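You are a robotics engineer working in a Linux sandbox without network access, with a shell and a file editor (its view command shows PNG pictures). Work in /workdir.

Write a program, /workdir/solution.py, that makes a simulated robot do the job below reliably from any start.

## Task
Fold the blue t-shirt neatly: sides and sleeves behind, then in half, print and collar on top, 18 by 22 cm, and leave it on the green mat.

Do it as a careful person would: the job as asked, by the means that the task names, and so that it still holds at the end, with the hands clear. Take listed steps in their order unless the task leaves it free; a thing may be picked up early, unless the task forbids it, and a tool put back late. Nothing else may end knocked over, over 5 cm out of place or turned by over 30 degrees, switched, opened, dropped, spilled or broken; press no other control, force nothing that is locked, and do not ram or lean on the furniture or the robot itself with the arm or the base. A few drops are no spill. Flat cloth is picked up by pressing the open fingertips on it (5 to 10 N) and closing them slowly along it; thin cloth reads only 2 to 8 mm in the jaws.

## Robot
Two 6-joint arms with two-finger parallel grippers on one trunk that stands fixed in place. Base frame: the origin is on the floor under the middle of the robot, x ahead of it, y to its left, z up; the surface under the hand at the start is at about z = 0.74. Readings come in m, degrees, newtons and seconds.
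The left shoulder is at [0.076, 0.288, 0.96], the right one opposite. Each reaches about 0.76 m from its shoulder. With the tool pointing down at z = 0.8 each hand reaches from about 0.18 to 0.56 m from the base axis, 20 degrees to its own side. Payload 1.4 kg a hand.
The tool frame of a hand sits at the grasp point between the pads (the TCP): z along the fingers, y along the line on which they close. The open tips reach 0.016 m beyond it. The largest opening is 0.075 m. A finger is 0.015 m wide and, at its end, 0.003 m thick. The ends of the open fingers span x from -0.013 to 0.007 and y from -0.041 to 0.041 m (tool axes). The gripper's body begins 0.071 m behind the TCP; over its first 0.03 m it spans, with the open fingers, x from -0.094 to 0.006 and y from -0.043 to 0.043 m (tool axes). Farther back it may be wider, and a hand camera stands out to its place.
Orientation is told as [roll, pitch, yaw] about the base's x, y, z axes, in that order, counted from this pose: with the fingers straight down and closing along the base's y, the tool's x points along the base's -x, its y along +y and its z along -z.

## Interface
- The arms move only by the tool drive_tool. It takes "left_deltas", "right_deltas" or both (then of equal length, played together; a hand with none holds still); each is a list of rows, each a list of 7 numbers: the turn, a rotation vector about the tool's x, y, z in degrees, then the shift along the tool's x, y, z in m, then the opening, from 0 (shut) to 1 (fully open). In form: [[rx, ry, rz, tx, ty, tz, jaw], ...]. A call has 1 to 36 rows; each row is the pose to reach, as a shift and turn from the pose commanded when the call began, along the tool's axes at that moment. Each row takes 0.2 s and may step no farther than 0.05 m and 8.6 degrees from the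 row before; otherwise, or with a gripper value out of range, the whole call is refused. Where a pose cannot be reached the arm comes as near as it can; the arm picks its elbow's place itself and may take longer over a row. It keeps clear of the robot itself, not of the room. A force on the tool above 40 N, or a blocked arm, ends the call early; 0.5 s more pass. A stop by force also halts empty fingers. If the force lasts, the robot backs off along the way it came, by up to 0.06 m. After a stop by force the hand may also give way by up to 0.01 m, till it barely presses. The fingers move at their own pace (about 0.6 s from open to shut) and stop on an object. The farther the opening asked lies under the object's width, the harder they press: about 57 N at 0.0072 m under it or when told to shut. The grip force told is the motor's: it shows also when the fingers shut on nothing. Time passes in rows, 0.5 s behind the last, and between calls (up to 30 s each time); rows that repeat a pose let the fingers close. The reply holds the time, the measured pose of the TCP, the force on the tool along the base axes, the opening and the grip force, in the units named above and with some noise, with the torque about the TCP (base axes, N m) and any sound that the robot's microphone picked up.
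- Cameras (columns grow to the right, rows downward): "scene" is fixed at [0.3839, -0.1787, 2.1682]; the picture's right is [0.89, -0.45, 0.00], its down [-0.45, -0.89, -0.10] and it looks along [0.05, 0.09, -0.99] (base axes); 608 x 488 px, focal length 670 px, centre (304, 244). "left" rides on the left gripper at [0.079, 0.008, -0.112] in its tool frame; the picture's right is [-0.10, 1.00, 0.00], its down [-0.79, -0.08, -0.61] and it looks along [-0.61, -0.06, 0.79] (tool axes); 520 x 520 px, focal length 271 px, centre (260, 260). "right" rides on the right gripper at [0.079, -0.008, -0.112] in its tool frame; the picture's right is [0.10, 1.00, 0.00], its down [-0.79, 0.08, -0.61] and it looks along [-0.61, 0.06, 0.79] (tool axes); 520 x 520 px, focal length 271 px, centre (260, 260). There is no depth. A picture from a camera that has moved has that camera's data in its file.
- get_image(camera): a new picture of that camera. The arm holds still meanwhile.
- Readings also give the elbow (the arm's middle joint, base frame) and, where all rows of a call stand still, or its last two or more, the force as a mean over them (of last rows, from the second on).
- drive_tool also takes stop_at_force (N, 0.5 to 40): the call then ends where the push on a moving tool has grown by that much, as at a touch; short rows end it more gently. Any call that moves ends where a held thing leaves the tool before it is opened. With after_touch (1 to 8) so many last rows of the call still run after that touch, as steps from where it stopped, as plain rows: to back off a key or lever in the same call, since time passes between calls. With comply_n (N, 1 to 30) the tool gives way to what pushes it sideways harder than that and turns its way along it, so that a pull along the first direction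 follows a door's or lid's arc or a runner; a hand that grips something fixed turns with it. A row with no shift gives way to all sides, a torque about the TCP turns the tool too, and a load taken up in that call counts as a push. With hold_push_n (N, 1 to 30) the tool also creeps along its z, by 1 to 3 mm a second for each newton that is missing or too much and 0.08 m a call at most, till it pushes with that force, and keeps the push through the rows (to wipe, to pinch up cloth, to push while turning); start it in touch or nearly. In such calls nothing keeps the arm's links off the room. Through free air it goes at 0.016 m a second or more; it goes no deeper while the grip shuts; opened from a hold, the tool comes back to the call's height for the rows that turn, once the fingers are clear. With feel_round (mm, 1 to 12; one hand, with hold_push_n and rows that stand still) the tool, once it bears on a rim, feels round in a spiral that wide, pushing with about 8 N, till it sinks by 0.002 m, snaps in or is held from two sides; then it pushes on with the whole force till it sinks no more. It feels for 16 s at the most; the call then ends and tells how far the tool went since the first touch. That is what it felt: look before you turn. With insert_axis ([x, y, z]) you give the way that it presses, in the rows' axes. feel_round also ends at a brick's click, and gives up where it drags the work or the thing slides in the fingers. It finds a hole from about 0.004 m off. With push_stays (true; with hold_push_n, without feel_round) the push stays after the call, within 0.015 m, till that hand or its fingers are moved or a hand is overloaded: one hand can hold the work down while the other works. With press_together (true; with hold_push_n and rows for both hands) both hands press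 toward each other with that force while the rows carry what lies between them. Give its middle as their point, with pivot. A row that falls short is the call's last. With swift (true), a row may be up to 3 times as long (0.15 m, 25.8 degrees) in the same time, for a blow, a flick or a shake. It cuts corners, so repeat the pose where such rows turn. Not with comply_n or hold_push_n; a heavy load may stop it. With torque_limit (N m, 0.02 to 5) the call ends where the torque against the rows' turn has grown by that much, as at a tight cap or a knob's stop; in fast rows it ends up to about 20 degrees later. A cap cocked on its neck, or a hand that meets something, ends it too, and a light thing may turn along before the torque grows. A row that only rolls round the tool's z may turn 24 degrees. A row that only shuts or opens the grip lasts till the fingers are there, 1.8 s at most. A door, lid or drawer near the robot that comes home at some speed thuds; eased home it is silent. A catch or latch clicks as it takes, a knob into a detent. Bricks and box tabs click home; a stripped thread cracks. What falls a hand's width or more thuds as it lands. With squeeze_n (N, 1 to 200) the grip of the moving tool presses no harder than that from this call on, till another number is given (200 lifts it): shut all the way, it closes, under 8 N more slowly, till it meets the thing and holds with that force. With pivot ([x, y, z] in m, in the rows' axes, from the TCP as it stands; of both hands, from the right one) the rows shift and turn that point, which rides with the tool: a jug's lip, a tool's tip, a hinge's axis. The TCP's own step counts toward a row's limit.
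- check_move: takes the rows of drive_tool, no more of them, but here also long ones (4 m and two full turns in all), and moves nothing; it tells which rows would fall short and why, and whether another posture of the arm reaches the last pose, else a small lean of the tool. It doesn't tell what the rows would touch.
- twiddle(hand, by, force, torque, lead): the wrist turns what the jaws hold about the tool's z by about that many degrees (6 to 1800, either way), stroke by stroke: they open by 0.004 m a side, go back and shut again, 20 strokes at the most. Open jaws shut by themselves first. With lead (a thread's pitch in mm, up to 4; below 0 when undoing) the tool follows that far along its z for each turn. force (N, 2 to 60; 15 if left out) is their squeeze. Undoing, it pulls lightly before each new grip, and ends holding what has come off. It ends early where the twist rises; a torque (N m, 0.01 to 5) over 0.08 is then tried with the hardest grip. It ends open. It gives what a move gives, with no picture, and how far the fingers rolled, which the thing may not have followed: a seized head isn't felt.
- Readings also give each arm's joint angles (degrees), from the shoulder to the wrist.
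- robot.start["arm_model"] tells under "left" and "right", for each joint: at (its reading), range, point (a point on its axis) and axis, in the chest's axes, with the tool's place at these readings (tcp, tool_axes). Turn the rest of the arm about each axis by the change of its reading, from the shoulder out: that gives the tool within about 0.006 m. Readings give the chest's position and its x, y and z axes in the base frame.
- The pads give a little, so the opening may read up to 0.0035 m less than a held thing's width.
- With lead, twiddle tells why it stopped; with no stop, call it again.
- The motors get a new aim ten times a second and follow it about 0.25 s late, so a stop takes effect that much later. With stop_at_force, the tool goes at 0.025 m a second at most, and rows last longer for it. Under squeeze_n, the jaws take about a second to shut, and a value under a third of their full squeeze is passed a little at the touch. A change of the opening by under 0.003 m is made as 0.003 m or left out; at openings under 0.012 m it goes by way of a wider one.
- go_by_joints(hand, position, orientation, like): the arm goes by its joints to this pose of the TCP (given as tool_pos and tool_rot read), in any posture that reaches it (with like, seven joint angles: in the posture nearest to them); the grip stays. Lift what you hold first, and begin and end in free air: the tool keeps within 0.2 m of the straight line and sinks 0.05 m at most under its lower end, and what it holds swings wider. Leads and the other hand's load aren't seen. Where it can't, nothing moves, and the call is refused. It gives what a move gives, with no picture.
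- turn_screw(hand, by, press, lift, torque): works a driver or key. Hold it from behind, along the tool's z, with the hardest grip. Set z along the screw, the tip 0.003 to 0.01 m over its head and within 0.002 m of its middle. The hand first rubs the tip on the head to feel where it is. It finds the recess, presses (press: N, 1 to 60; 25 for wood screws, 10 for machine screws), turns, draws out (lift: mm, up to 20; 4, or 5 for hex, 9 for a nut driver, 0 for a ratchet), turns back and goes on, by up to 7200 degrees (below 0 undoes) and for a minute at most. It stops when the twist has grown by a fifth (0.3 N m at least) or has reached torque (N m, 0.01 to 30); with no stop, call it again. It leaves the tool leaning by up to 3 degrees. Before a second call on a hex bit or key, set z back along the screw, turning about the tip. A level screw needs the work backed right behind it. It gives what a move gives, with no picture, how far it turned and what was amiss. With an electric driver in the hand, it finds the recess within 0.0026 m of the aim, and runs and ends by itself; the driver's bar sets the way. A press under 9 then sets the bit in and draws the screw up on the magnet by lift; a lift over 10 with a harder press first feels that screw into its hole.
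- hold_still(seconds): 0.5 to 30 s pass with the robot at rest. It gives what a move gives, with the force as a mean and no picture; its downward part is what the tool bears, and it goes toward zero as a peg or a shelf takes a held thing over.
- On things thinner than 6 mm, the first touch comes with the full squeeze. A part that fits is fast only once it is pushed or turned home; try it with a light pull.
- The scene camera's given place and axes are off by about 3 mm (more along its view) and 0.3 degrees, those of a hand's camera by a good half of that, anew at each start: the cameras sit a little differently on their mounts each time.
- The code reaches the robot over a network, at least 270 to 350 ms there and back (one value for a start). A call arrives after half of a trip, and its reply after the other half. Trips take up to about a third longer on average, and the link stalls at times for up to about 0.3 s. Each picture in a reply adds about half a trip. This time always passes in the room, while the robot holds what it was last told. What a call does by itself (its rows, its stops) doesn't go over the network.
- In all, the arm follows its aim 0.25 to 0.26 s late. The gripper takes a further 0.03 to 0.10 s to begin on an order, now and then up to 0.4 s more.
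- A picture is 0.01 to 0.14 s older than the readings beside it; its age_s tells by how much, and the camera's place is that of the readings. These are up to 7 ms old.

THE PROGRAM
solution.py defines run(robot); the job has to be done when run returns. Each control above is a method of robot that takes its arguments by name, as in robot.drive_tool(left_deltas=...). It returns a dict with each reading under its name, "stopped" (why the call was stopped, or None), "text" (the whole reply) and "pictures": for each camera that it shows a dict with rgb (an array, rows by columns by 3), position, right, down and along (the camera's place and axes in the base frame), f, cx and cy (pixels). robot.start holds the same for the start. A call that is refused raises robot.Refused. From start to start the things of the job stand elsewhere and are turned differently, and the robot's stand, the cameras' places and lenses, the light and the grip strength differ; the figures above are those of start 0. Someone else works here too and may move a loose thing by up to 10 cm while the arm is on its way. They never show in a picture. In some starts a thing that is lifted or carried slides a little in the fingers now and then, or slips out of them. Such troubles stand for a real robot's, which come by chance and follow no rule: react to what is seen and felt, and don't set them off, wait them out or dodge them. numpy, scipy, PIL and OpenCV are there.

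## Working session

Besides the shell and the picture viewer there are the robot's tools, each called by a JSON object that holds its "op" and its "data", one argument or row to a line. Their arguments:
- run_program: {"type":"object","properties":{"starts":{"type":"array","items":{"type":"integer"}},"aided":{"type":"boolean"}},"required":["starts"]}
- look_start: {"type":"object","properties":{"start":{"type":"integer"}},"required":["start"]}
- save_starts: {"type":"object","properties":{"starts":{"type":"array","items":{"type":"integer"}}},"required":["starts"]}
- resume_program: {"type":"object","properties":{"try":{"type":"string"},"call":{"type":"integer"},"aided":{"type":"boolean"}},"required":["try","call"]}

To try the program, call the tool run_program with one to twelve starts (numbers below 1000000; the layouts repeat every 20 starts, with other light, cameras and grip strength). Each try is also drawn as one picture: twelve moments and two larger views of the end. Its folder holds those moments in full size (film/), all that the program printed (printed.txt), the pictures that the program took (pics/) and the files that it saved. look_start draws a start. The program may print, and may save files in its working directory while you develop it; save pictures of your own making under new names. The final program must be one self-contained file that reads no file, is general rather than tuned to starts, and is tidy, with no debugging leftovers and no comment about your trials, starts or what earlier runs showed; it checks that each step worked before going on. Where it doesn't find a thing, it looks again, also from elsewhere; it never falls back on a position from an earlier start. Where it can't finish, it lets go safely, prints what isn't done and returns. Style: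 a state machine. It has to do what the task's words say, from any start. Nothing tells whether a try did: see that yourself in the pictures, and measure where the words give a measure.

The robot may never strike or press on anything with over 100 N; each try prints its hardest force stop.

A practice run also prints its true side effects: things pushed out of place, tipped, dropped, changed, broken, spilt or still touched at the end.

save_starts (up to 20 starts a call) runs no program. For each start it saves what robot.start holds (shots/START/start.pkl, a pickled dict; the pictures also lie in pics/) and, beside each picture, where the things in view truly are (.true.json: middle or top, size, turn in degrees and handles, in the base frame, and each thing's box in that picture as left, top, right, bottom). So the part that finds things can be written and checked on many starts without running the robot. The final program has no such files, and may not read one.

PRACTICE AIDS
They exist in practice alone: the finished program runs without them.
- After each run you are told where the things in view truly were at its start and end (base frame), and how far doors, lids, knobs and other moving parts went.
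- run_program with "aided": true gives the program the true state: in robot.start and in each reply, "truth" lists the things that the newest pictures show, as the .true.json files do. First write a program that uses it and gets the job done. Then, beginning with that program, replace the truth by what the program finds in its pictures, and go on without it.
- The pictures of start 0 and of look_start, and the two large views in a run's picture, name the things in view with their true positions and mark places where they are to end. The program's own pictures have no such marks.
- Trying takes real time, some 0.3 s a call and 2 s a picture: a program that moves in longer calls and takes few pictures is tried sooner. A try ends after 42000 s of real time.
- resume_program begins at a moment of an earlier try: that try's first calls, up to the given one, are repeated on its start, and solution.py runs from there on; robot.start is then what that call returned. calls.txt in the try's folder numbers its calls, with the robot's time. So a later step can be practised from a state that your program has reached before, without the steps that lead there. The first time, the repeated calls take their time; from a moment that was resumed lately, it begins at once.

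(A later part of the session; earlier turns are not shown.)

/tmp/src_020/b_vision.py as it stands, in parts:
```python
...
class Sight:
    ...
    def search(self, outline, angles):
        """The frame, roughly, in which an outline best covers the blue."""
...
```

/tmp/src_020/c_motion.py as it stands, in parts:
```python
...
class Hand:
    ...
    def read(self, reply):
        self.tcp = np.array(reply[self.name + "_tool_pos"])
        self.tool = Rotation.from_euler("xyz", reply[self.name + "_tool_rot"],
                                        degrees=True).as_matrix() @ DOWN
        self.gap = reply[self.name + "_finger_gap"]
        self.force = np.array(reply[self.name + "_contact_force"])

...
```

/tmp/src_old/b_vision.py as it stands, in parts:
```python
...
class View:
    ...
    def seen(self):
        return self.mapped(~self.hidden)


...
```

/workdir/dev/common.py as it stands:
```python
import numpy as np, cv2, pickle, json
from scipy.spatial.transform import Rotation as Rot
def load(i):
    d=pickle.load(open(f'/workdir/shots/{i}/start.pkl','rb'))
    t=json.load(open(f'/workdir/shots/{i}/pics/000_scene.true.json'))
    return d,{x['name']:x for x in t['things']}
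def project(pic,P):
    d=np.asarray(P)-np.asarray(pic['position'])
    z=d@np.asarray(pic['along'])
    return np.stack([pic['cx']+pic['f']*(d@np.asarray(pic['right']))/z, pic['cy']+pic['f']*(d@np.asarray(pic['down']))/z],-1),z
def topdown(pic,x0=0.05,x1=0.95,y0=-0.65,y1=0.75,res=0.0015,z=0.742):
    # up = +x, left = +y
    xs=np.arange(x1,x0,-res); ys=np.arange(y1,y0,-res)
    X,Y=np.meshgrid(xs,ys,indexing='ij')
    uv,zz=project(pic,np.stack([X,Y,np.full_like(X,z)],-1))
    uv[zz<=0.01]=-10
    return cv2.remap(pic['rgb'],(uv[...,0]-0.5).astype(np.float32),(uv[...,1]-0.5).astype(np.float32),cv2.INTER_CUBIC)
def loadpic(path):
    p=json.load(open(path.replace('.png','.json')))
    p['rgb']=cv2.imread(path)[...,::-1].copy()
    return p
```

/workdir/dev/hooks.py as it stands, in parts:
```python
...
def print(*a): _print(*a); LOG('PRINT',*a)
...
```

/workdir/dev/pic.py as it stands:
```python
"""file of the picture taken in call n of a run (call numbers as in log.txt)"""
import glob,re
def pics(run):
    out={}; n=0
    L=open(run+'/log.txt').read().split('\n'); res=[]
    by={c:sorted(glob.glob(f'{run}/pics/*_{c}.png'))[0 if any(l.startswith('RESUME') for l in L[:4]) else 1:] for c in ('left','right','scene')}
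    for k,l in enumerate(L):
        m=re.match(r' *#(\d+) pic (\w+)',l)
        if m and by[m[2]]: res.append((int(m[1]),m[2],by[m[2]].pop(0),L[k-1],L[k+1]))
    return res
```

View /tmp/s.png

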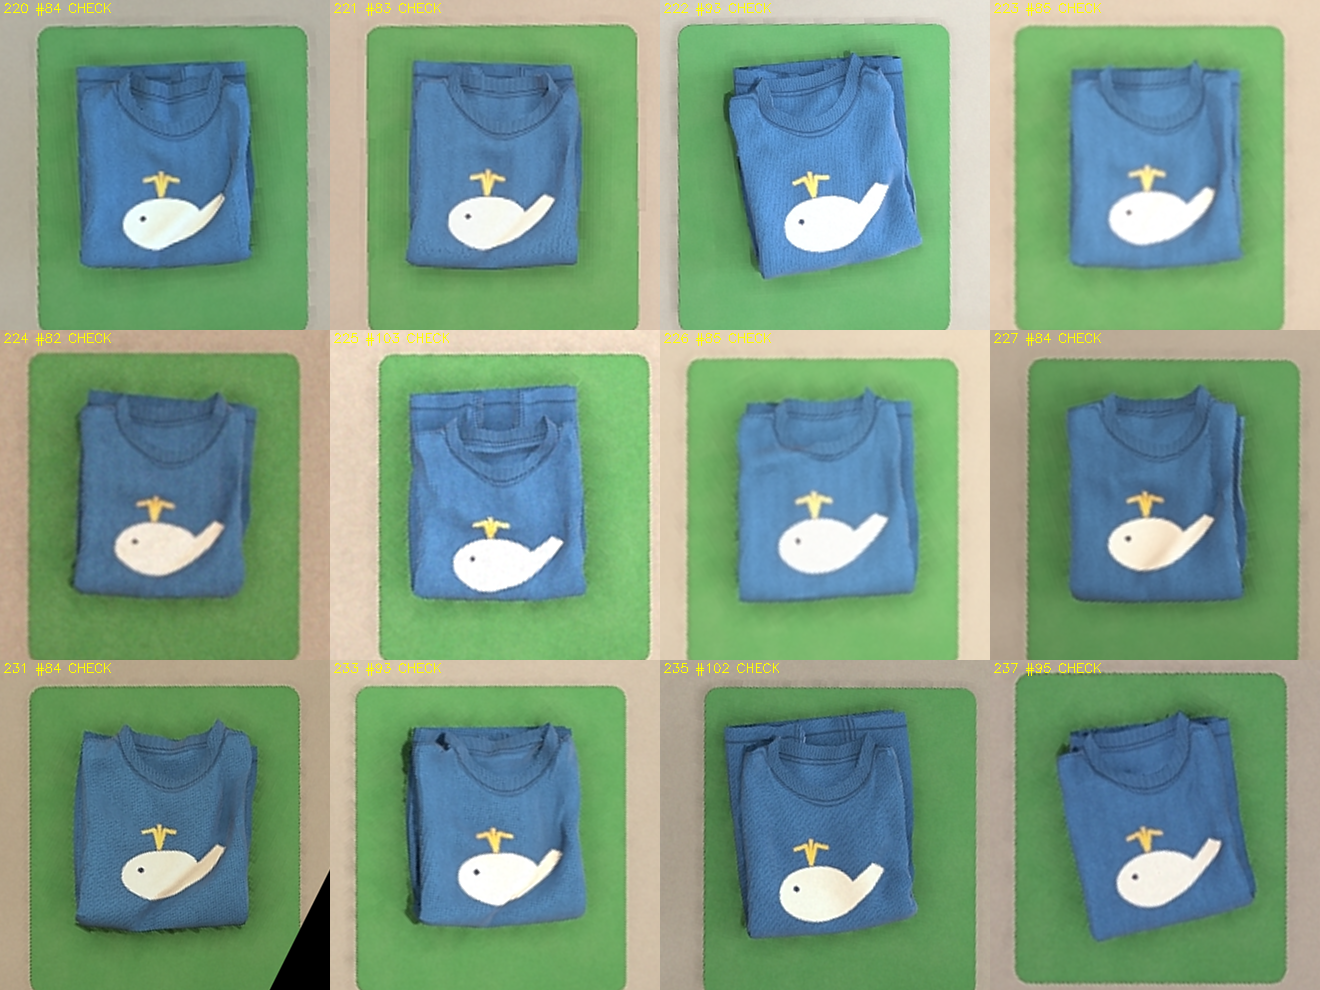

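```bash
cd /workdir && for r in runs/020_start225 runs/020_start235 runs/019_start215; do echo "== ${r##*start} $(grep '^cal' $r/log.txt | cut -d' ' -f3 | tr '\n' ' ')"; awk '/-> TURN/{p=1} p; /-> TO_MAT/{exit}' $r/log.txt | grep -E 'LOOK|SLIDE|seen|TOOK|RELEASE|pressed|reach' | cut -c1-220; done; python dev/stages.py /tmp/s.png TURN 5 330 1 runs/020_start225 runs/020_start235 runs/019_start215
```

```text
== 225 [-0.901,-1.933,0.624] [3.794,1.495,1.355] 
LOOK [0.334,-0.031] 2.366 near [0.088,0.081] far [0.076,0.1] in 0.8645 out 0.005686 size None mat [0.491,-0.205] -> TURN
SLIDE [0.338,0.35,0.743,-42.634,0.,0.,0.05] [0.303,0.057,0.743,45.,0.,0.,0.05] [0.307,0.125,0.743,-19.634,0.,0.,0.05] [0.527,0.017,0.743,68.,6.743,16.689,0.05]
  pressed left [0.337,0.349,0.743,-43.066,-0.166,0.118,0.048]
  pressed right [0.304,0.122,0.75,-19.669,-0.772,-0.659,0.048]
LOOK [0.647,0.024] 85.83 near [0.088,0.081] far [0.076,0.1] in 0.7963 out 0.008597 size None mat [0.491,-0.205] -> TURN
SLIDE [0.27,0.072,0.743,40.834,0.,0.,0.05] [0.303,0.058,0.743,45.,0.,0.,0.05] [0.49,0.015,0.743,63.834,5.292,10.77,0.05] [0.527,0.018,0.743,68.,6.743,16.689,0.05]
  pressed left [0.269,0.072,0.742,40.629,-0.109,0.205,0.051]
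  pressed right [0.492,0.016,0.747,64.086,5.266,10.779,0.048]
LOOK [0.677,0.038] 90.34 near [0.088,0.081] far [0.076,0.1] in 0.8514 out 0.005489 size None mat [0.491,-0.205] -> FOLD_HALF
  seen left [0.002,-0.004]
  seen right [0.026,-0.006]
  pressed left [0.279,0.111,0.744,-100.185,-0.387,-28.44,0.046]
  pressed right [0.281,0.004,0.749,101.207,-0.948,29.027,0.045]
  seen left [0.004,-0.003]
  seen right [0.005,-0.002]
  TOOK left want 0.033 depth 0.02997 gap 0.002 at [0.062,0.381] edge [0.076,0.41] pose [0.299,0.099,0.741,-99.66,-0.262,-28.358,0.]
  TOOK right want 0.033 depth 0.02883 gap 0.0035 at [-0.046,0.384] edge [-0.06,0.41] pose [0.299,0.016,0.741,100.34,-0.599,28.353,0.]
  seen left [0.002,-0.017]
  seen right [0.018,-0.043]
  RELEASE [0.633,0.107,0.783,-100.13,11.209,-32.208,0.002] [0.653,-0.008,0.78,100.867,15.84,36.753,0.003] [0.633,0.11,0.775] [0.662,-0.005,0.775]
LOOK [0.584,0.043] 90 near [0.088,0.081] far [0.076,0.1] in 0.8503 out 0.0015 size [0.182,0.22] mat [0.491,-0.205] -> TO_MAT
== 235 [0.302,-0.232,0.758] [5.434,-0.42,0.93] 
LOOK [0.333,-0.017] 1.728 near [0.103,0.086] far [0.071,0.08] in 0.9397 out 0.01456 size None mat [0.491,-0.198] -> TURN
SLIDE [0.341,0.364,0.743,-43.272,0.,0.,0.05] [0.303,0.082,0.743,45.,0.,0.,0.05] [0.307,0.152,0.743,1.728,0.,0.,0.05] [0.513,0.042,0.743,90.,-0.,18.,0.05]
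  pressed left [0.341,0.364,0.744,-43.456,0.104,0.073,0.05]
  pressed right [0.309,0.153,0.749,1.976,0.383,0.339,0.048]
LOOK [0.643,0.018] 77.77 near [0.103,0.086] far [0.071,0.08] in 0.7619 out 0.008327 size None mat [0.491,-0.198] -> TURN
SLIDE [0.276,0.118,0.743,32.768,0.,0.,0.05] [0.303,0.082,0.743,45.,0.,0.,0.05] [0.473,0.034,0.743,77.768,1.271,5.864,0.05] [0.513,0.042,0.743,90.,0.,18.,0.05]
  pressed left [0.275,0.118,0.743,32.844,0.12,-0.197,0.05]
  pressed right [0.476,0.031,0.75,77.934,1.216,5.623,0.05]
LOOK [0.678,0.046] 87.18 near [0.103,0.086] far [0.071,0.08] in 0.7842 out 0.008161 size None mat [0.491,-0.198] -> FOLD_HALF
  seen left [-0.009,-0.008]
  seen right [0.023,-0.004]
  pressed left [0.28,0.113,0.746,-103.583,-1.3,-28.663,0.047]
  pressed right [0.269,0.027,0.752,97.911,1.172,28.86,0.047]
  seen left [0.002,-0.002]
  seen right [0.008,0.002]
  TOOK left want 0.033 depth 0.03144 gap 0.0031 at [0.047,0.392] edge [0.058,0.418] pose [0.297,0.103,0.741,-102.82,-1.825,-28.301,0.]
  TOOK right want 0.033 depth 0.0339 gap 0.0036 at [-0.052,0.395] edge [-0.067,0.421] pose [0.286,0.037,0.741,97.18,0.965,28.343,0.]
  seen left [-0.001,-0.011]
  seen right [0.011,-0.037]
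  RELEASE [0.628,0.1,0.781,-103.172,9.402,-32.728,0.003] [0.642,-0.006,0.783,98.028,11.445,34.329,0.003] [0.629,0.105,0.775] [0.64,-0.002,0.775]
LOOK [0.577,0.042] 85.96 near [0.103,0.086] far [0.071,0.08] in 0.9683 out 0.0007966 size [0.187,0.221] mat [0.491,-0.198] -> TO_MAT
== 215 [-0.023,-0.689,0.583] [4.871,-0.701,1.001] 
LOOK [0.317,-0.024] 1.185 near [0.097,0.082] far [0.097,0.082] in 0.9817 out 0.001793 size None mat [0.495,-0.202] -> TURN
SLIDE [0.33,0.356,0.743,-43.815,0.,0.,0.05] [0.303,0.069,0.743,45.,0.,0.,0.05] [0.294,0.14,0.743,-20.815,0.,0.,0.05] [0.519,0.029,0.743,68.,6.743,16.689,0.05]
  pressed left [0.329,0.356,0.744,-44.286,-0.096,0.05,0.048]
  pressed right [0.294,0.14,0.75,-20.905,-0.382,0.365,0.051]
LOOK [0.645,0.013] 80.82 near [0.097,0.082] far [0.097,0.082] in 0.8924 out 0.005378 size None mat [0.495,-0.202] -> TURN
SLIDE [0.273,0.093,0.743,35.824,0.,0.,0.05] [0.303,0.069,0.743,45.,0.,0.,0.05] [0.479,0.019,0.743,58.824,3.106,5.133,0.05] [0.518,0.029,0.743,68.,6.743,16.689,0.05]
  pressed left [0.274,0.092,0.744,35.816,-0.076,0.044,0.05]
  pressed right [0.482,0.017,0.749,59.14,3.573,5.288,0.05]
LOOK [0.682,0.044] 89.43 near [0.097,0.082] far [0.097,0.082] in 0.8026 out 0.007813 size None mat [0.495,-0.202] -> FOLD_HALF
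  seen left [-0.005,0.]
  seen right [0.027,0.004]
  pressed left [0.276,0.104,0.746,-100.986,-0.53,-28.403,0.044]
  pressed right [0.272,0.01,0.752,100.25,-0.543,28.788,0.044]
  seen left [0.003,-0.002]
  seen right [0.006,0.001]
  TOOK left want 0.033 depth 0.03098 gap 0.0031 at [0.049,0.39] edge [0.063,0.417] pose [0.292,0.092,0.741,-100.572,-0.714,-28.35,0.]
  TOOK right want 0.033 depth 0.03199 gap 0.0043 at [-0.054,0.388] edge [-0.068,0.415] pose [0.29,0.021,0.741,99.428,-0.147,28.359,0.]
  seen left [0.004,-0.006]
  seen right [0.01,-0.038]
  RELEASE [0.624,0.112,0.781,-100.585,8.584,-31.952,0.003] [0.655,-0.007,0.783,100.313,14.837,36.492,0.004] [0.627,0.117,0.775] [0.657,-0.002,0.775]
LOOK [0.582,0.042] 90 near [0.097,0.082] far [0.097,0.082] in 0.9317 out 0.001648 size [0.196,0.208] mat [0.495,-0.202] -> TO_MAT
```

View /tmp/s.png

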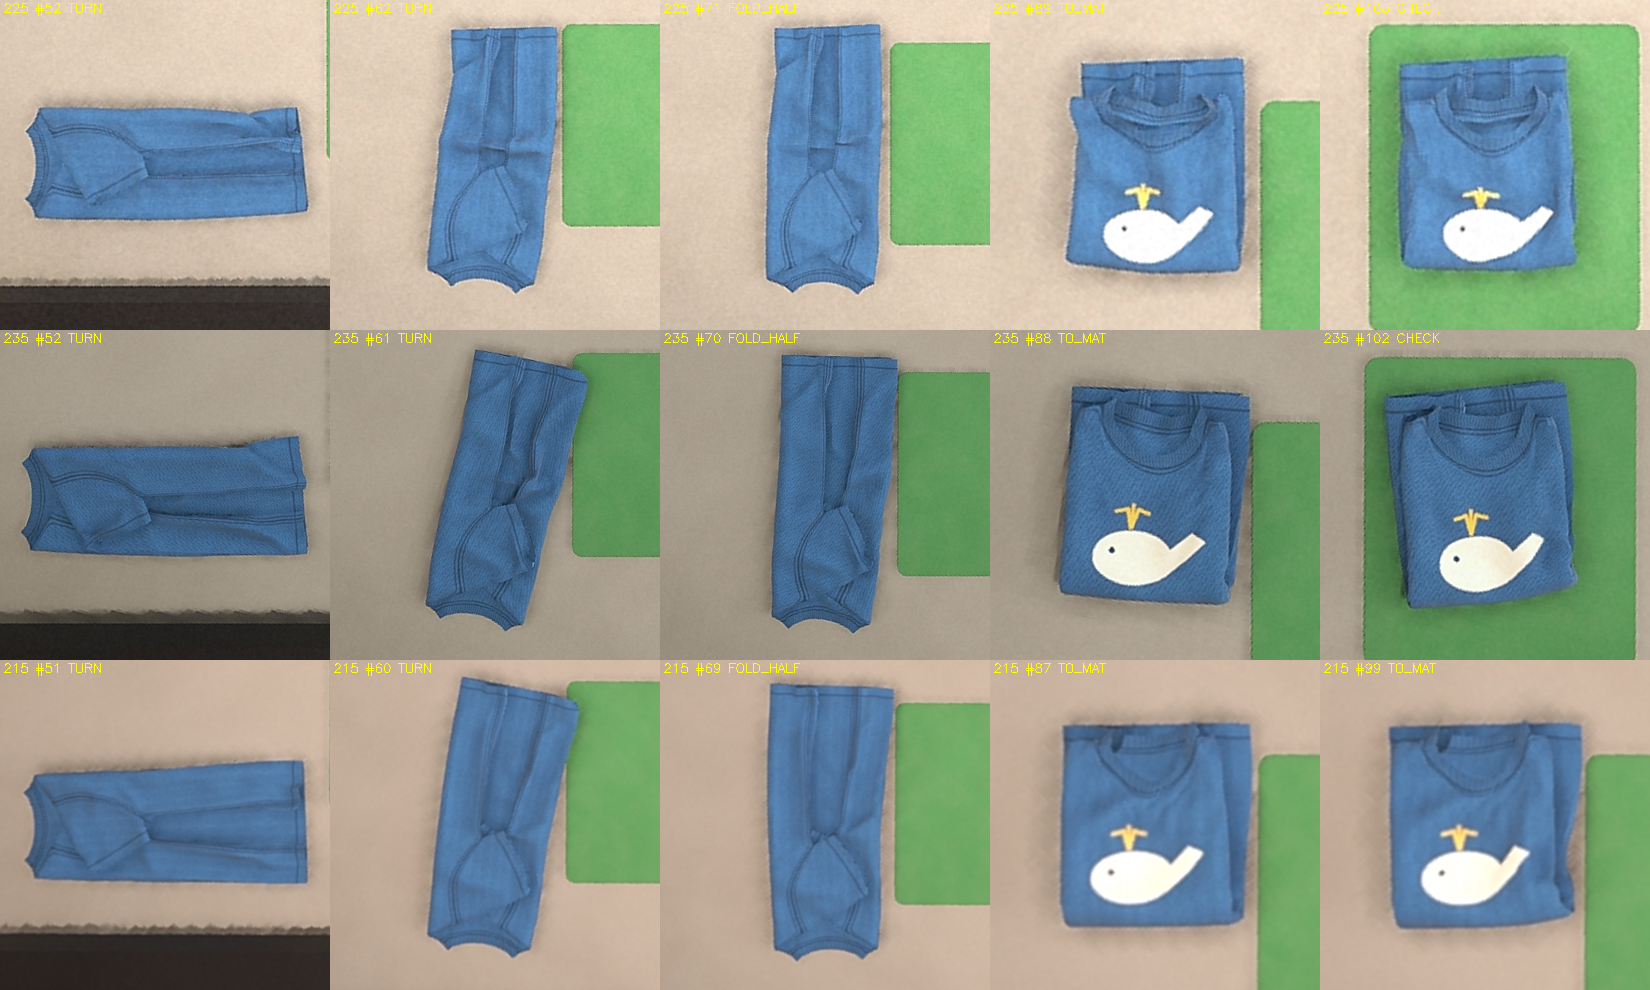

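```bash
cd /workdir && for r in runs/020_start225 runs/020_start235; do echo "== ${r##*start}"; awk '/-> TURN/{p++} p==1' $r/log.txt | cut -c1-200; done
cat > dev/turns.py <<'E'
import sys,re,numpy as np
for r in sys.argv[1:]:
    L=open(r+'/log.txt').read().split('\n'); cal=[eval(l.split()[2]) for l in L if l.startswith('cal')]
    try: i=next(k for k,l in enumerate(L) if l.endswith('-> TURN'))
    except StopIteration: continue
    s=next(l for l in L[i:] if l.startswith('SLIDE')); P=[np.array(eval(w)) for w in s.split()[1:]]
    w=next(l for l in L[i+1:] if l.startswith('LOOK')).split(); o=np.array(eval(w[1])); a=float(w[2])
    zp=eval(next(l for l in L[i:] if 'pressed right' in l).split()[2])[2]
    j=next(k for k,l in enumerate(L) if l.endswith('-> FOLD_HALF')); seen=[l.split()[2] for l in L[j:] if 'seen right' in l]
    rel=next(k for k in range(j,len(L)) if 'RELEASE' in L[k] and len(L[k].split())==5)
    print(f"{cal[1][0]:+.1f} {cal[1][1]:+.1f}",r[-3:],'z',zp,'yaw',round(P[3][3]),'lean',round(np.hypot(*P[3][4:6])),'miss',np.round((o-(0.683,P[1][1]-0.02))*1e3),round(a-90),'shoulder',seen[0],seen[1],'hem',[l.split()[2] for l in L[j:rel] if 'seen' in l][-2:])
E
python dev/turns.py runs/019* runs/020* | sort -g
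```

```text
== 225
LOOK [0.334,-0.031] 2.366 near [0.088,0.081] far [0.076,0.1] in 0.8645 out 0.005686 size None mat [0.491,-0.205] -> TURN
SLIDE [0.338,0.35,0.743,-42.634,0.,0.,0.05] [0.303,0.057,0.743,45.,0.,0.,0.05] [0.307,0.125,0.743,-19.634,0.,0.,0.05] [0.527,0.017,0.743,68.,6.743,16.689,0.05]
   #53 t=127.4 rows=20 l:[0.3406,0.3553,0.7905][-1.6,-1.3,-41.4] F[-0.6,0.4,1.8] g0.0508 r:[0.3044,0.1265,0.7921][5.0,0.2,-18.3] F[-1.1,-3.0,2.8] g0.0483 
   #54 pic scene
   #55 t=130.0 rows=6 l:[0.3349,0.3512,0.7639][-2.1,-0.9,-42.3] F[0.6,0.9,2.5] g0.0508 r:[0.3014,0.1229,0.7665][3.2,0.8,-18.3] F[-4.9,-8.4,5.2] g0.0483 
   #56 t=132.3 rows=5 l:[0.3345,0.3513,0.7592][-2.0,-0.6,-42.4] F[-3.4,-0.6,7.3] g0.048 r:[0.301,0.1232,0.7664][3.2,0.8,-18.2] F[-3.2,-5.4,5.1] g0.0483 
  pressed left [0.337,0.349,0.743,-43.066,-0.166,0.118,0.048]
  pressed right [0.304,0.122,0.75,-19.669,-0.772,-0.659,0.048]
   #57 t=141.1 rows=36 l:[0.301,0.0621,0.7613][-0.2,1.9,45.4] F[-2.7,3.6,5.5] g0.0505 r:[0.5126,0.0191,0.7682][-3.3,-26.8,71.4] F[0.0,3.2,5.5] g0.0478 
   #58 t=142.6 rows=1 l:[0.301,0.062,0.7613][-0.2,1.9,45.4] F[-3.9,3.6,5.5] g0.0505 r:[0.5133,0.0185,0.7682][-3.5,-26.8,71.4] F[0.8,1.1,6.6] g0.048 
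   #59 t=144.1 rows=2 l:[0.302,0.0541,0.7611][-0.4,1.9,45.5] F[-2.5,3.8,5.2] g0.0505 r:[0.5187,0.0112,0.7676][-3.7,-26.8,71.7] F[-12.4,-5.3,7.2] g0.051 
   #60 t=146.7 rows=5 l:[0.3004,0.0572,0.8072][1.6,2.2,45.7] F[-0.2,-0.1,-1.8] g0.0505 r:[0.5139,0.0025,0.7925][-0.6,-20.9,69.9] F[-7.7,-4.7,-1.5] g0.051 
   #61 t=152.1 rows=23 l:[0.199,0.5284,0.9787][-1.7,0.3,45.9] F[-1.7,-5.7,-3.8] g0.0415 r:[0.2478,-0.5356,0.9823][1.4,-4.1,-43.9] F[-3.3,6.0,-4.0] g0.039 
   #62 pic scene
== 235
LOOK [0.333,-0.017] 1.728 near [0.103,0.086] far [0.071,0.08] in 0.9397 out 0.01456 size None mat [0.491,-0.198] -> TURN
SLIDE [0.341,0.364,0.743,-43.272,0.,0.,0.05] [0.303,0.082,0.743,45.,0.,0.,0.05] [0.307,0.152,0.743,1.728,0.,0.,0.05] [0.513,0.042,0.743,90.,-0.,18.,0.05]
   #53 t=127.3 rows=21 l:[0.3407,0.3666,0.7893][0.1,-0.8,-41.9] F[0.5,0.5,2.0] g0.0509 r:[0.3088,0.1482,0.7923][5.0,-3.6,2.4] F[-0.9,-2.6,1.8] g0.0482 
   #54 pic scene
   #55 t=130.5 rows=6 l:[0.3393,0.3655,0.7622][-0.1,-0.3,-42.5] F[-3.7,-1.0,2.7] g0.0509 r:[0.3056,0.1525,0.7672][4.5,-3.9,2.7] F[-1.0,-3.9,3.8] g0.0482 
   #56 t=132.4 rows=5 l:[0.339,0.3656,0.7602][0.2,-0.4,-42.7] F[-2.6,-0.5,6.0] g0.0499 r:[0.3056,0.1528,0.7667][4.5,-3.9,2.7] F[1.4,0.3,4.9] g0.0482 
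  pressed left [0.341,0.364,0.744,-43.456,0.104,0.073,0.05]
  pressed right [0.309,0.153,0.749,1.976,0.383,0.339,0.048]
   #57 t=140.3 rows=35 l:[0.2977,0.0856,0.7608][-1.1,0.2,45.5] F[-2.7,4.3,5.8] g0.0497 r:[0.5016,0.0388,0.7707][-8.6,-25.5,94.3] F[-4.2,0.8,6.7] g0.0497 
   #58 t=141.6 rows=2 l:[0.3002,0.0792,0.761][-1.0,0.3,45.4] F[-4.2,4.5,6.9] g0.0497 r:[0.5089,0.0277,0.7699][-8.3,-25.1,93.9] F[-11.8,-4.5,7.2] g0.0497 
   #59 t=143.5 rows=5 l:[0.2967,0.0813,0.8082][0.6,0.5,45.5] F[-1.0,1.6,-2.9] g0.0499 r:[0.5092,0.0165,0.7977][-3.9,-20.8,91.8] F[-0.4,-0.2,-2.2] g0.0497 
   #60 t=149.6 rows=25 l:[0.1971,0.5292,0.9768][0.4,-0.4,46.1] F[1.5,1.3,0.7] g0.0408 r:[0.2519,-0.5397,0.9814][-0.9,-5.8,-44.0] F[-2.0,3.6,-2.3] g0.0406 
   #61 pic scene
-4.1 +0.6 237 z 0.75 yaw 90 lean 36 miss [ 7. 35.] 4 shoulder [-0.012,-0.012] [-0.,-0.004] hem ['[-0.003,0.008]', '[-0.011,-0.011]']
-4.1 -0.1 222 z 0.746 yaw 68 lean 30 miss [ 6. 16.] 4 shoulder [-0.005,-0.011] [-0.002,-0.003] hem ['[0.004,-0.002]', '[-0.005,-0.017]']
-4.0 +0.7 217 z 0.747 yaw 68 lean 30 miss [-4. 47.] 7 shoulder [-0.005,-0.008] [0.001,-0.003] hem ['[0.013,0.014]', '[-0.002,-0.01]']
-4.0 +1.3 212 z 0.743 yaw 68 lean 30 miss [13. 22.] 1 shoulder [-0.012,0.003] [-0.005,-0.002] hem ['[-0.004,0.003]', '[-0.014,0.008]']
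-3.8 -0.6 202 z 0.745 yaw 68 lean 24 miss [18. 23.] 2 shoulder [-0.018,-0.014] [-0.005,-0.005] hem ['[-0.005,-0.003]', '[-0.016,-0.022]']
-2.7 +0.7 216 z 0.745 yaw 45 lean 24 miss [3. 5.] 2 shoulder [-0.004,0.002] [-0.004,-0.002] hem ['[0.007,0.006]', '[-0.,-0.007]']
-1.8 +1.3 218 z 0.747 yaw 68 lean 24 miss [17. 30.] 4 shoulder [-0.009,0.004] [-0.003,-0.003] hem ['[0.,0.009]', '[-0.008,0.008]']
-1.1 +1.5 210 z 0.748 yaw 68 lean 24 miss [10.  5.] -1 shoulder [0.003,0.001] [-0.003,-0.002] hem ['[-0.011,-0.018]', '[-0.004,0.005]']
-1.1 +1.5 220 z 0.745 yaw 45 lean 24 miss [  2. -11.] -3 shoulder [0.006,0.014] [-0.003,-0.001] hem ['[-0.,-0.022]', '[0.006,-0.011]']
-0.9 +0.7 224 z 0.744 yaw 45 lean 24 miss [9. 4.] -1 shoulder [-0.01,0.013] [-0.003,-0.002] hem ['[-0.003,0.009]', '[-0.013,0.016]']
-0.7 -0.7 233 z 0.747 yaw 68 lean 24 miss [13. 15.] 2 shoulder [-0.007,0.007] [0.002,-0.001] hem ['[0.,-0.]', '[-0.013,0.005]']
-0.3 -1.1 213 z 0.747 yaw 45 lean 24 miss [10. 36.] 5 shoulder [-0.003,-0.001] [-0.003,-0.003] hem ['[-0.021,-0.017]', '[-0.008,-0.009]']
-0.2 +0.1 219 z 0.746 yaw 68 lean 24 miss [-4.  3.] 1 shoulder [0.006,0.014] [-0.001,-0.001] hem ['[0.005,-0.]', '[0.001,0.009]']
-0.1 +0.4 226 z 0.747 yaw 68 lean 24 miss [11. 22.] 4 shoulder [-0.004,0.007] [-0.003,-0.001] hem ['[-0.006,0.013]', '[-0.007,0.008]']
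+0.5 -0.1 208 z 0.743 yaw 68 lean 24 miss [10. 31.] 6 shoulder [0.001,0.015] [-0.002,-0.001] hem ['[0.,0.003]', '[-0.002,-0.001]']
+0.6 -0.4 223 z 0.745 yaw 68 lean 24 miss [-2. -3.] -1 shoulder [0.006,0.005] [-0.,-0.001] hem ['[-0.006,0.01]', '[-0.002,-0.004]']
+0.6 -0.4 231 z 0.745 yaw 68 lean 24 miss [ 1. -4.] 0 shoulder [0.008,-0.004] [0.,-0.003] hem ['[0.002,0.003]', '[0.005,-0.014]']
+0.7 +1.1 214 z 0.746 yaw 68 lean 24 miss [-1.  3.] 0 shoulder [0.007,-0.006] [0.,-0.004] hem ['[-0.,0.008]', '[0.006,-0.011]']
+0.8 +0.5 221 z 0.747 yaw 68 lean 24 miss [-3.  4.] -2 shoulder [0.01,0.012] [0.003,-0.001] hem ['[-0.003,-0.014]', '[0.002,0.003]']
+1.8 +1.4 227 z 0.747 yaw 45 lean 24 miss [22. -7.] -1 shoulder [0.001,0.013] [0.001,-0.001] hem ['[-0.011,0.019]', '[-0.005,0.008]']
+3.8 +1.5 225 z 0.75 yaw 68 lean 18 miss [-36. -13.] -4 shoulder [0.026,-0.006] [0.005,-0.002] hem ['[0.002,-0.017]', '[0.018,-0.043]']
+3.8 +1.8 205 z 0.748 yaw 68 lean 18 miss [ -2. -34.] -7 shoulder [0.015,0.014] [0.005,0.001] hem ['[-0.002,0.]', '[0.011,-0.016]']
+4.9 -0.7 215 z 0.75 yaw 68 lean 18 miss [-38. -36.] -9 shoulder [0.027,0.004] [0.006,0.001] hem ['[0.004,-0.006]', '[0.01,-0.038]']
+5.4 -0.4 235 z 0.749 yaw 90 lean 18 miss [-40. -44.] -12 shoulder [0.023,-0.004] [0.008,0.002] hem ['[-0.001,-0.011]', '[0.011,-0.037]']
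```

```bash
cd /workdir && cat > dev/errfit.py <<'E'
"""camera corrections at each pinch against the calibrated wrist error"""
import sys,re,glob,numpy as np,pickle
from scipy.spatial.transform import Rotation as R
D=[]
for r in sorted(glob.glob('runs/01[6-9]*')+glob.glob('runs/02*')):
    try: L=open(r+'/log.txt').read().split('\n')
    except: continue
    cal=[np.array(eval(l.split()[2])) for l in L if l.startswith('cal True')]
    if len(cal)!=2: continue
    cal=dict(zip(('left','right'),cal)); seen={'left':[],'right':[]}; pressed={}; raw={}
    for l in L:
        w=l.split()
        if l.startswith('LOOK'): a=np.radians(float(w[2])); st=w[-1]; seen={'left':[],'right':[]}; Rm=np.array([[np.cos(a),-np.sin(a)],[np.sin(a),np.cos(a)]])
        elif l.startswith('  seen'): seen[w[1]].append(Rm@eval(w[2]))
        elif 'rows=' in l:
            for h in ('left','right'):
                m=re.search(h[0]+r':(\[[^\]]*\])(\[[^\]]*\])',l)
                if m: raw[h]=(np.array(eval(m[1])),np.array(eval(m[2])))
        elif l.startswith('  pressed'): pressed[w[1]]=(np.array(eval(w[2])),raw[w[1]])
        elif l.startswith('  TOOK'):
            h=w[1]; D.append(dict(run=r,h=h,st=st,e=cal[h],s1=seen[h][-2],s2=seen[h][-1],p=pressed[h][0],raw=pressed[h][1]))
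pickle.dump(D,open('/tmp/err.pkl','wb')); print(len(D))
for h,side in (('left',1),('right',-1)):
  for st in ('FOLD_NEAR','FOLD_FAR','FOLD_HALF','TO_MAT'):
    d=[x for x in D if x['h']==h and x['st']==st]
    if not d: continue
    base=np.array([0.076,0.288*side]); P=np.array([x['p'] for x in d]); out=P[:,:2]-base; r=np.linalg.norm(out,axis=1); out/=r[:,None]; sw=out@[[0,1],[-1,0]]
    E=np.array([x['e'] for x in d]); A=np.c_[np.ones(len(d)),E]
    print(h,st,len(d),'r %.2f'%r.mean(),'lean out %.0f side %.0f'%((P[:,4:6]*out).sum(1).mean(),(P[:,4:6]*sw).sum(1).mean()))
    for key in ('s1','s2'):
      S=np.array([x[key] for x in d])*1e3
      for name,y in (('out ',(S*out).sum(1)),('side',(S*sw).sum(1))):
        k=np.linalg.lstsq(A,y,rcond=None)[0]; print('    ',key,name,k.round(1),'sd %.1f -> %.1f'%(y.std(),(y-A@k).std()))
    y=(P[:,2]-0.741)*1e3; k=np.linalg.lstsq(A,y,rcond=None)[0]; print('        z   ',k.round(1),'sd %.1f -> %.1f'%(y.std(),(y-A@k).std()))
E
python dev/errfit.py
```

```text
415
left FOLD_NEAR 60 r 0.19 lean out 2 side 2
     s1 out  [-2.3  0.2 -0.3  0. ] sd 5.9 -> 5.8
     s1 side [2.3 1.2 0.8 0.5] sd 6.5 -> 5.9
     s2 out  [-0.3  0.  -0.1 -0. ] sd 0.7 -> 0.7
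     s2 side [ 0.8  0.1 -0.1 -0. ] sd 1.1 -> 1.0
        z    [-0.   0.3  0.3 -0. ] sd 1.2 -> 1.0
left FOLD_FAR 54 r 0.49 lean out -3 side -0
     s1 out  [ 3.8  1.4 -0.  -0. ] sd 5.0 -> 4.0
     s1 side [ 1.1  1.1 -0.4  0.3] sd 5.9 -> 5.0
     s2 out  [ 1.   0.2  0.1 -0.2] sd 1.1 -> 1.0
     s2 side [-0.2  0.3  0.4  0.2] sd 1.8 -> 1.7
        z    [ 0.1  0.4 -0.2 -0.3] sd 1.8 -> 1.5
left FOLD_HALF 55 r 0.27 lean out 20 side -20
     s1 out  [ 1.3  2.   1.1 -2.1] sd 7.1 -> 4.6
     s1 side [-4.8 -2.6 -0.6 -1.7] sd 9.0 -> 5.0
     s2 out  [-0.1  0.   0.3 -0. ] sd 1.7 -> 1.7
     s2 side [ 2.1 -0.7 -0.5 -0. ] sd 2.4 -> 1.9
        z    [6.2 0.8 1.1 0. ] sd 1.8 -> 0.7
right FOLD_NEAR 65 r 0.41 lean out 3 side -3
     s1 out  [ 5.   1.7 -1.1  1.1] sd 9.0 -> 7.4
     s1 side [ 2.9  1.6 -0.7 -1.1] sd 9.9 -> 8.2
     s2 out  [0.5 1.1 2.2 0.6] sd 6.7 -> 5.5
     s2 side [0.4 1.6 3.7 0.8] sd 10.0 -> 8.2
        z    [ 2.4  0.4 -1.1  0.1] sd 2.5 -> 2.2
right FOLD_FAR 55 r 0.48 lean out -2 side 4
     s1 out  [ 2.1  2.7 -0.8  0.6] sd 9.0 -> 5.7
     s1 side [1.4 0.8 1.  0.2] sd 5.1 -> 4.6
     s2 out  [ 1.1  0.1 -0.3  0.3] sd 2.1 -> 1.9
     s2 side [-0.1 -0.3  0.2  0.1] sd 1.5 -> 1.3
        z    [1.1 0.9 0.2 0.3] sd 2.7 -> 1.5
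right FOLD_HALF 60 r 0.32 lean out 22 side 18
     s1 out  [0.4 2.6 1.4 1.8] sd 10.0 -> 7.1
     s1 side [ 4.2  2.6  1.1 -1.3] sd 10.0 -> 5.6
     s2 out  [0.9 0.3 0.5 0.3] sd 3.7 -> 3.6
     s2 side [-2.   0.7 -0.5  0.1] sd 3.4 -> 2.9
        z    [ 6.2  0.8 -0.7  0.1] sd 2.2 -> 0.8
right TO_MAT 66 r 0.56 lean out 23 side 5
     s1 out  [ 2.3  1.1 -0.2 -0.4] sd 4.3 -> 2.4
     s1 side [ 4.3  1.9 -0.8 -1.2] sd 8.2 -> 4.9
     s2 out  [ 0.2  0.2 -0.  -0.1] sd 0.9 -> 0.7
     s2 side [ 0.5  0.3 -0.2 -0.3] sd 1.9 -> 1.6
        z    [9.5 0.3 0.1 0.2] sd 2.1 -> 1.9
```

```bash
cd /workdir && ls -t dev; cat dev/common.py; python - <<'E'
import pickle,numpy as np
d=pickle.load(open('shots/15/start.pkl','rb')); np.set_printoptions(precision=4,suppress=True)
for k,v in d['arm_model']['right'].items(): print(k,np.array(v))
E
cat runs/020_start235/pics/000_right.json; cat runs/020_start235/pics/020_right.json 2>/dev/null; ls runs/020_start235/pics | grep right.json | tr '\n' ' '
```

```text
errfit.py
turns.py
creep.py
slides.py
hooks.py
crease.py
reloc.py
shp.py
summ.py
fake2.py
pic.py
v.sh
resume.py
restab.py
mkres.py
hp.py
stages.py
fake3.py
build.sh
clr.py
r1.py
x6lib.py
model7.py
x6.py
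keys.py
devlog.py
al2.py
align.py
fake.py
e4.py
base.py
e3.py
td.py
e2.py
mont.py
e1.py
kin.py
common.py
import numpy as np, cv2, pickle, json
from scipy.spatial.transform import Rotation as Rot
def load(i):
    d=pickle.load(open(f'/workdir/shots/{i}/start.pkl','rb'))
    t=json.load(open(f'/workdir/shots/{i}/pics/000_scene.true.json'))
    return d,{x['name']:x for x in t['things']}
def project(pic,P):
    d=np.asarray(P)-np.asarray(pic['position'])
    z=d@np.asarray(pic['along'])
    return np.stack([pic['cx']+pic['f']*(d@np.asarray(pic['right']))/z, pic['cy']+pic['f']*(d@np.asarray(pic['down']))/z],-1),z
def topdown(pic,x0=0.05,x1=0.95,y0=-0.65,y1=0.75,res=0.0015,z=0.742):
    # up = +x, left = +y
    xs=np.arange(x1,x0,-res); ys=np.arange(y1,y0,-res)
    X,Y=np.meshgrid(xs,ys,indexing='ij')
    uv,zz=project(pic,np.stack([X,Y,np.full_like(X,z)],-1))
    uv[zz<=0.01]=-10
    return cv2.remap(pic['rgb'],(uv[...,0]-0.5).astype(np.float32),(uv[...,1]-0.5).astype(np.float32),cv2.INTER_CUBIC)
def loadpic(path):
    p=json.load(open(path.replace('.png','.json')))
    p['rgb']=cv2.imread(path)[...,::-1].copy()
    return p
at [40.59  9.63  0.   87.94 81.71 90.3  40.36]
range [[-148.  173.]
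 [ -88.  118.]
 [   0.    0.]
 [   2.  175.]
 [ -88.   88.]
 [   2.  178.]
 [-118.  118.]]
point [[ 0.06   -0.3    -0.0409]
 [ 0.0752 -0.287   0.    ]
 [ 0.0752 -0.287   0.    ]
 [ 0.1087 -0.2582  0.2603]
 [ 0.2991 -0.0951  0.2875]
 [ 0.3299 -0.0688  0.214 ]
 [ 0.3003 -0.0944  0.1782]]
axis [[ 0.      0.      1.    ]
 [-0.6506  0.7594  0.    ]
 [ 0.      0.      0.    ]
 [-0.6506  0.7594  0.    ]
 [-0.6506  0.7594  0.    ]
 [-0.7594 -0.6505 -0.0127]
 [ 0.013   0.0043 -0.9999]]
slides [False False False False False False False]
tcp [ 0.258  -0.094   0.0467]
tool_axes [[-0.9999 -0.0038 -0.0131]
 [-0.0039  1.      0.0043]
 [ 0.013   0.0043 -0.9999]]
{"position": [0.2407, -0.1, 1.0667], "right": [-0.1026, 0.9946, 0.0149], "down": [0.784, 0.0716, 0.6166], "along": [0.6122, 0.075, -0.7871], "f": 271.2, "cx": 260.0, "cy": 260.0, "age_s": 0.049}{"position": [0.2634, 0.0358, 0.9169], "right": [-0.9919, 0.0792, -0.0989], "down": [-0.0101, 0.7282, 0.6853], "along": [0.1264, 0.6807, -0.7215], "f": 271.2, "cx": 260.0, "cy": 260.0, "age_s": 0.035}000_right.json 020_right.json 025_right.json 053_right.json 058_right.json 093_right.json 097_right.json 103_right.json 113_right.json 116_right.json 
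```

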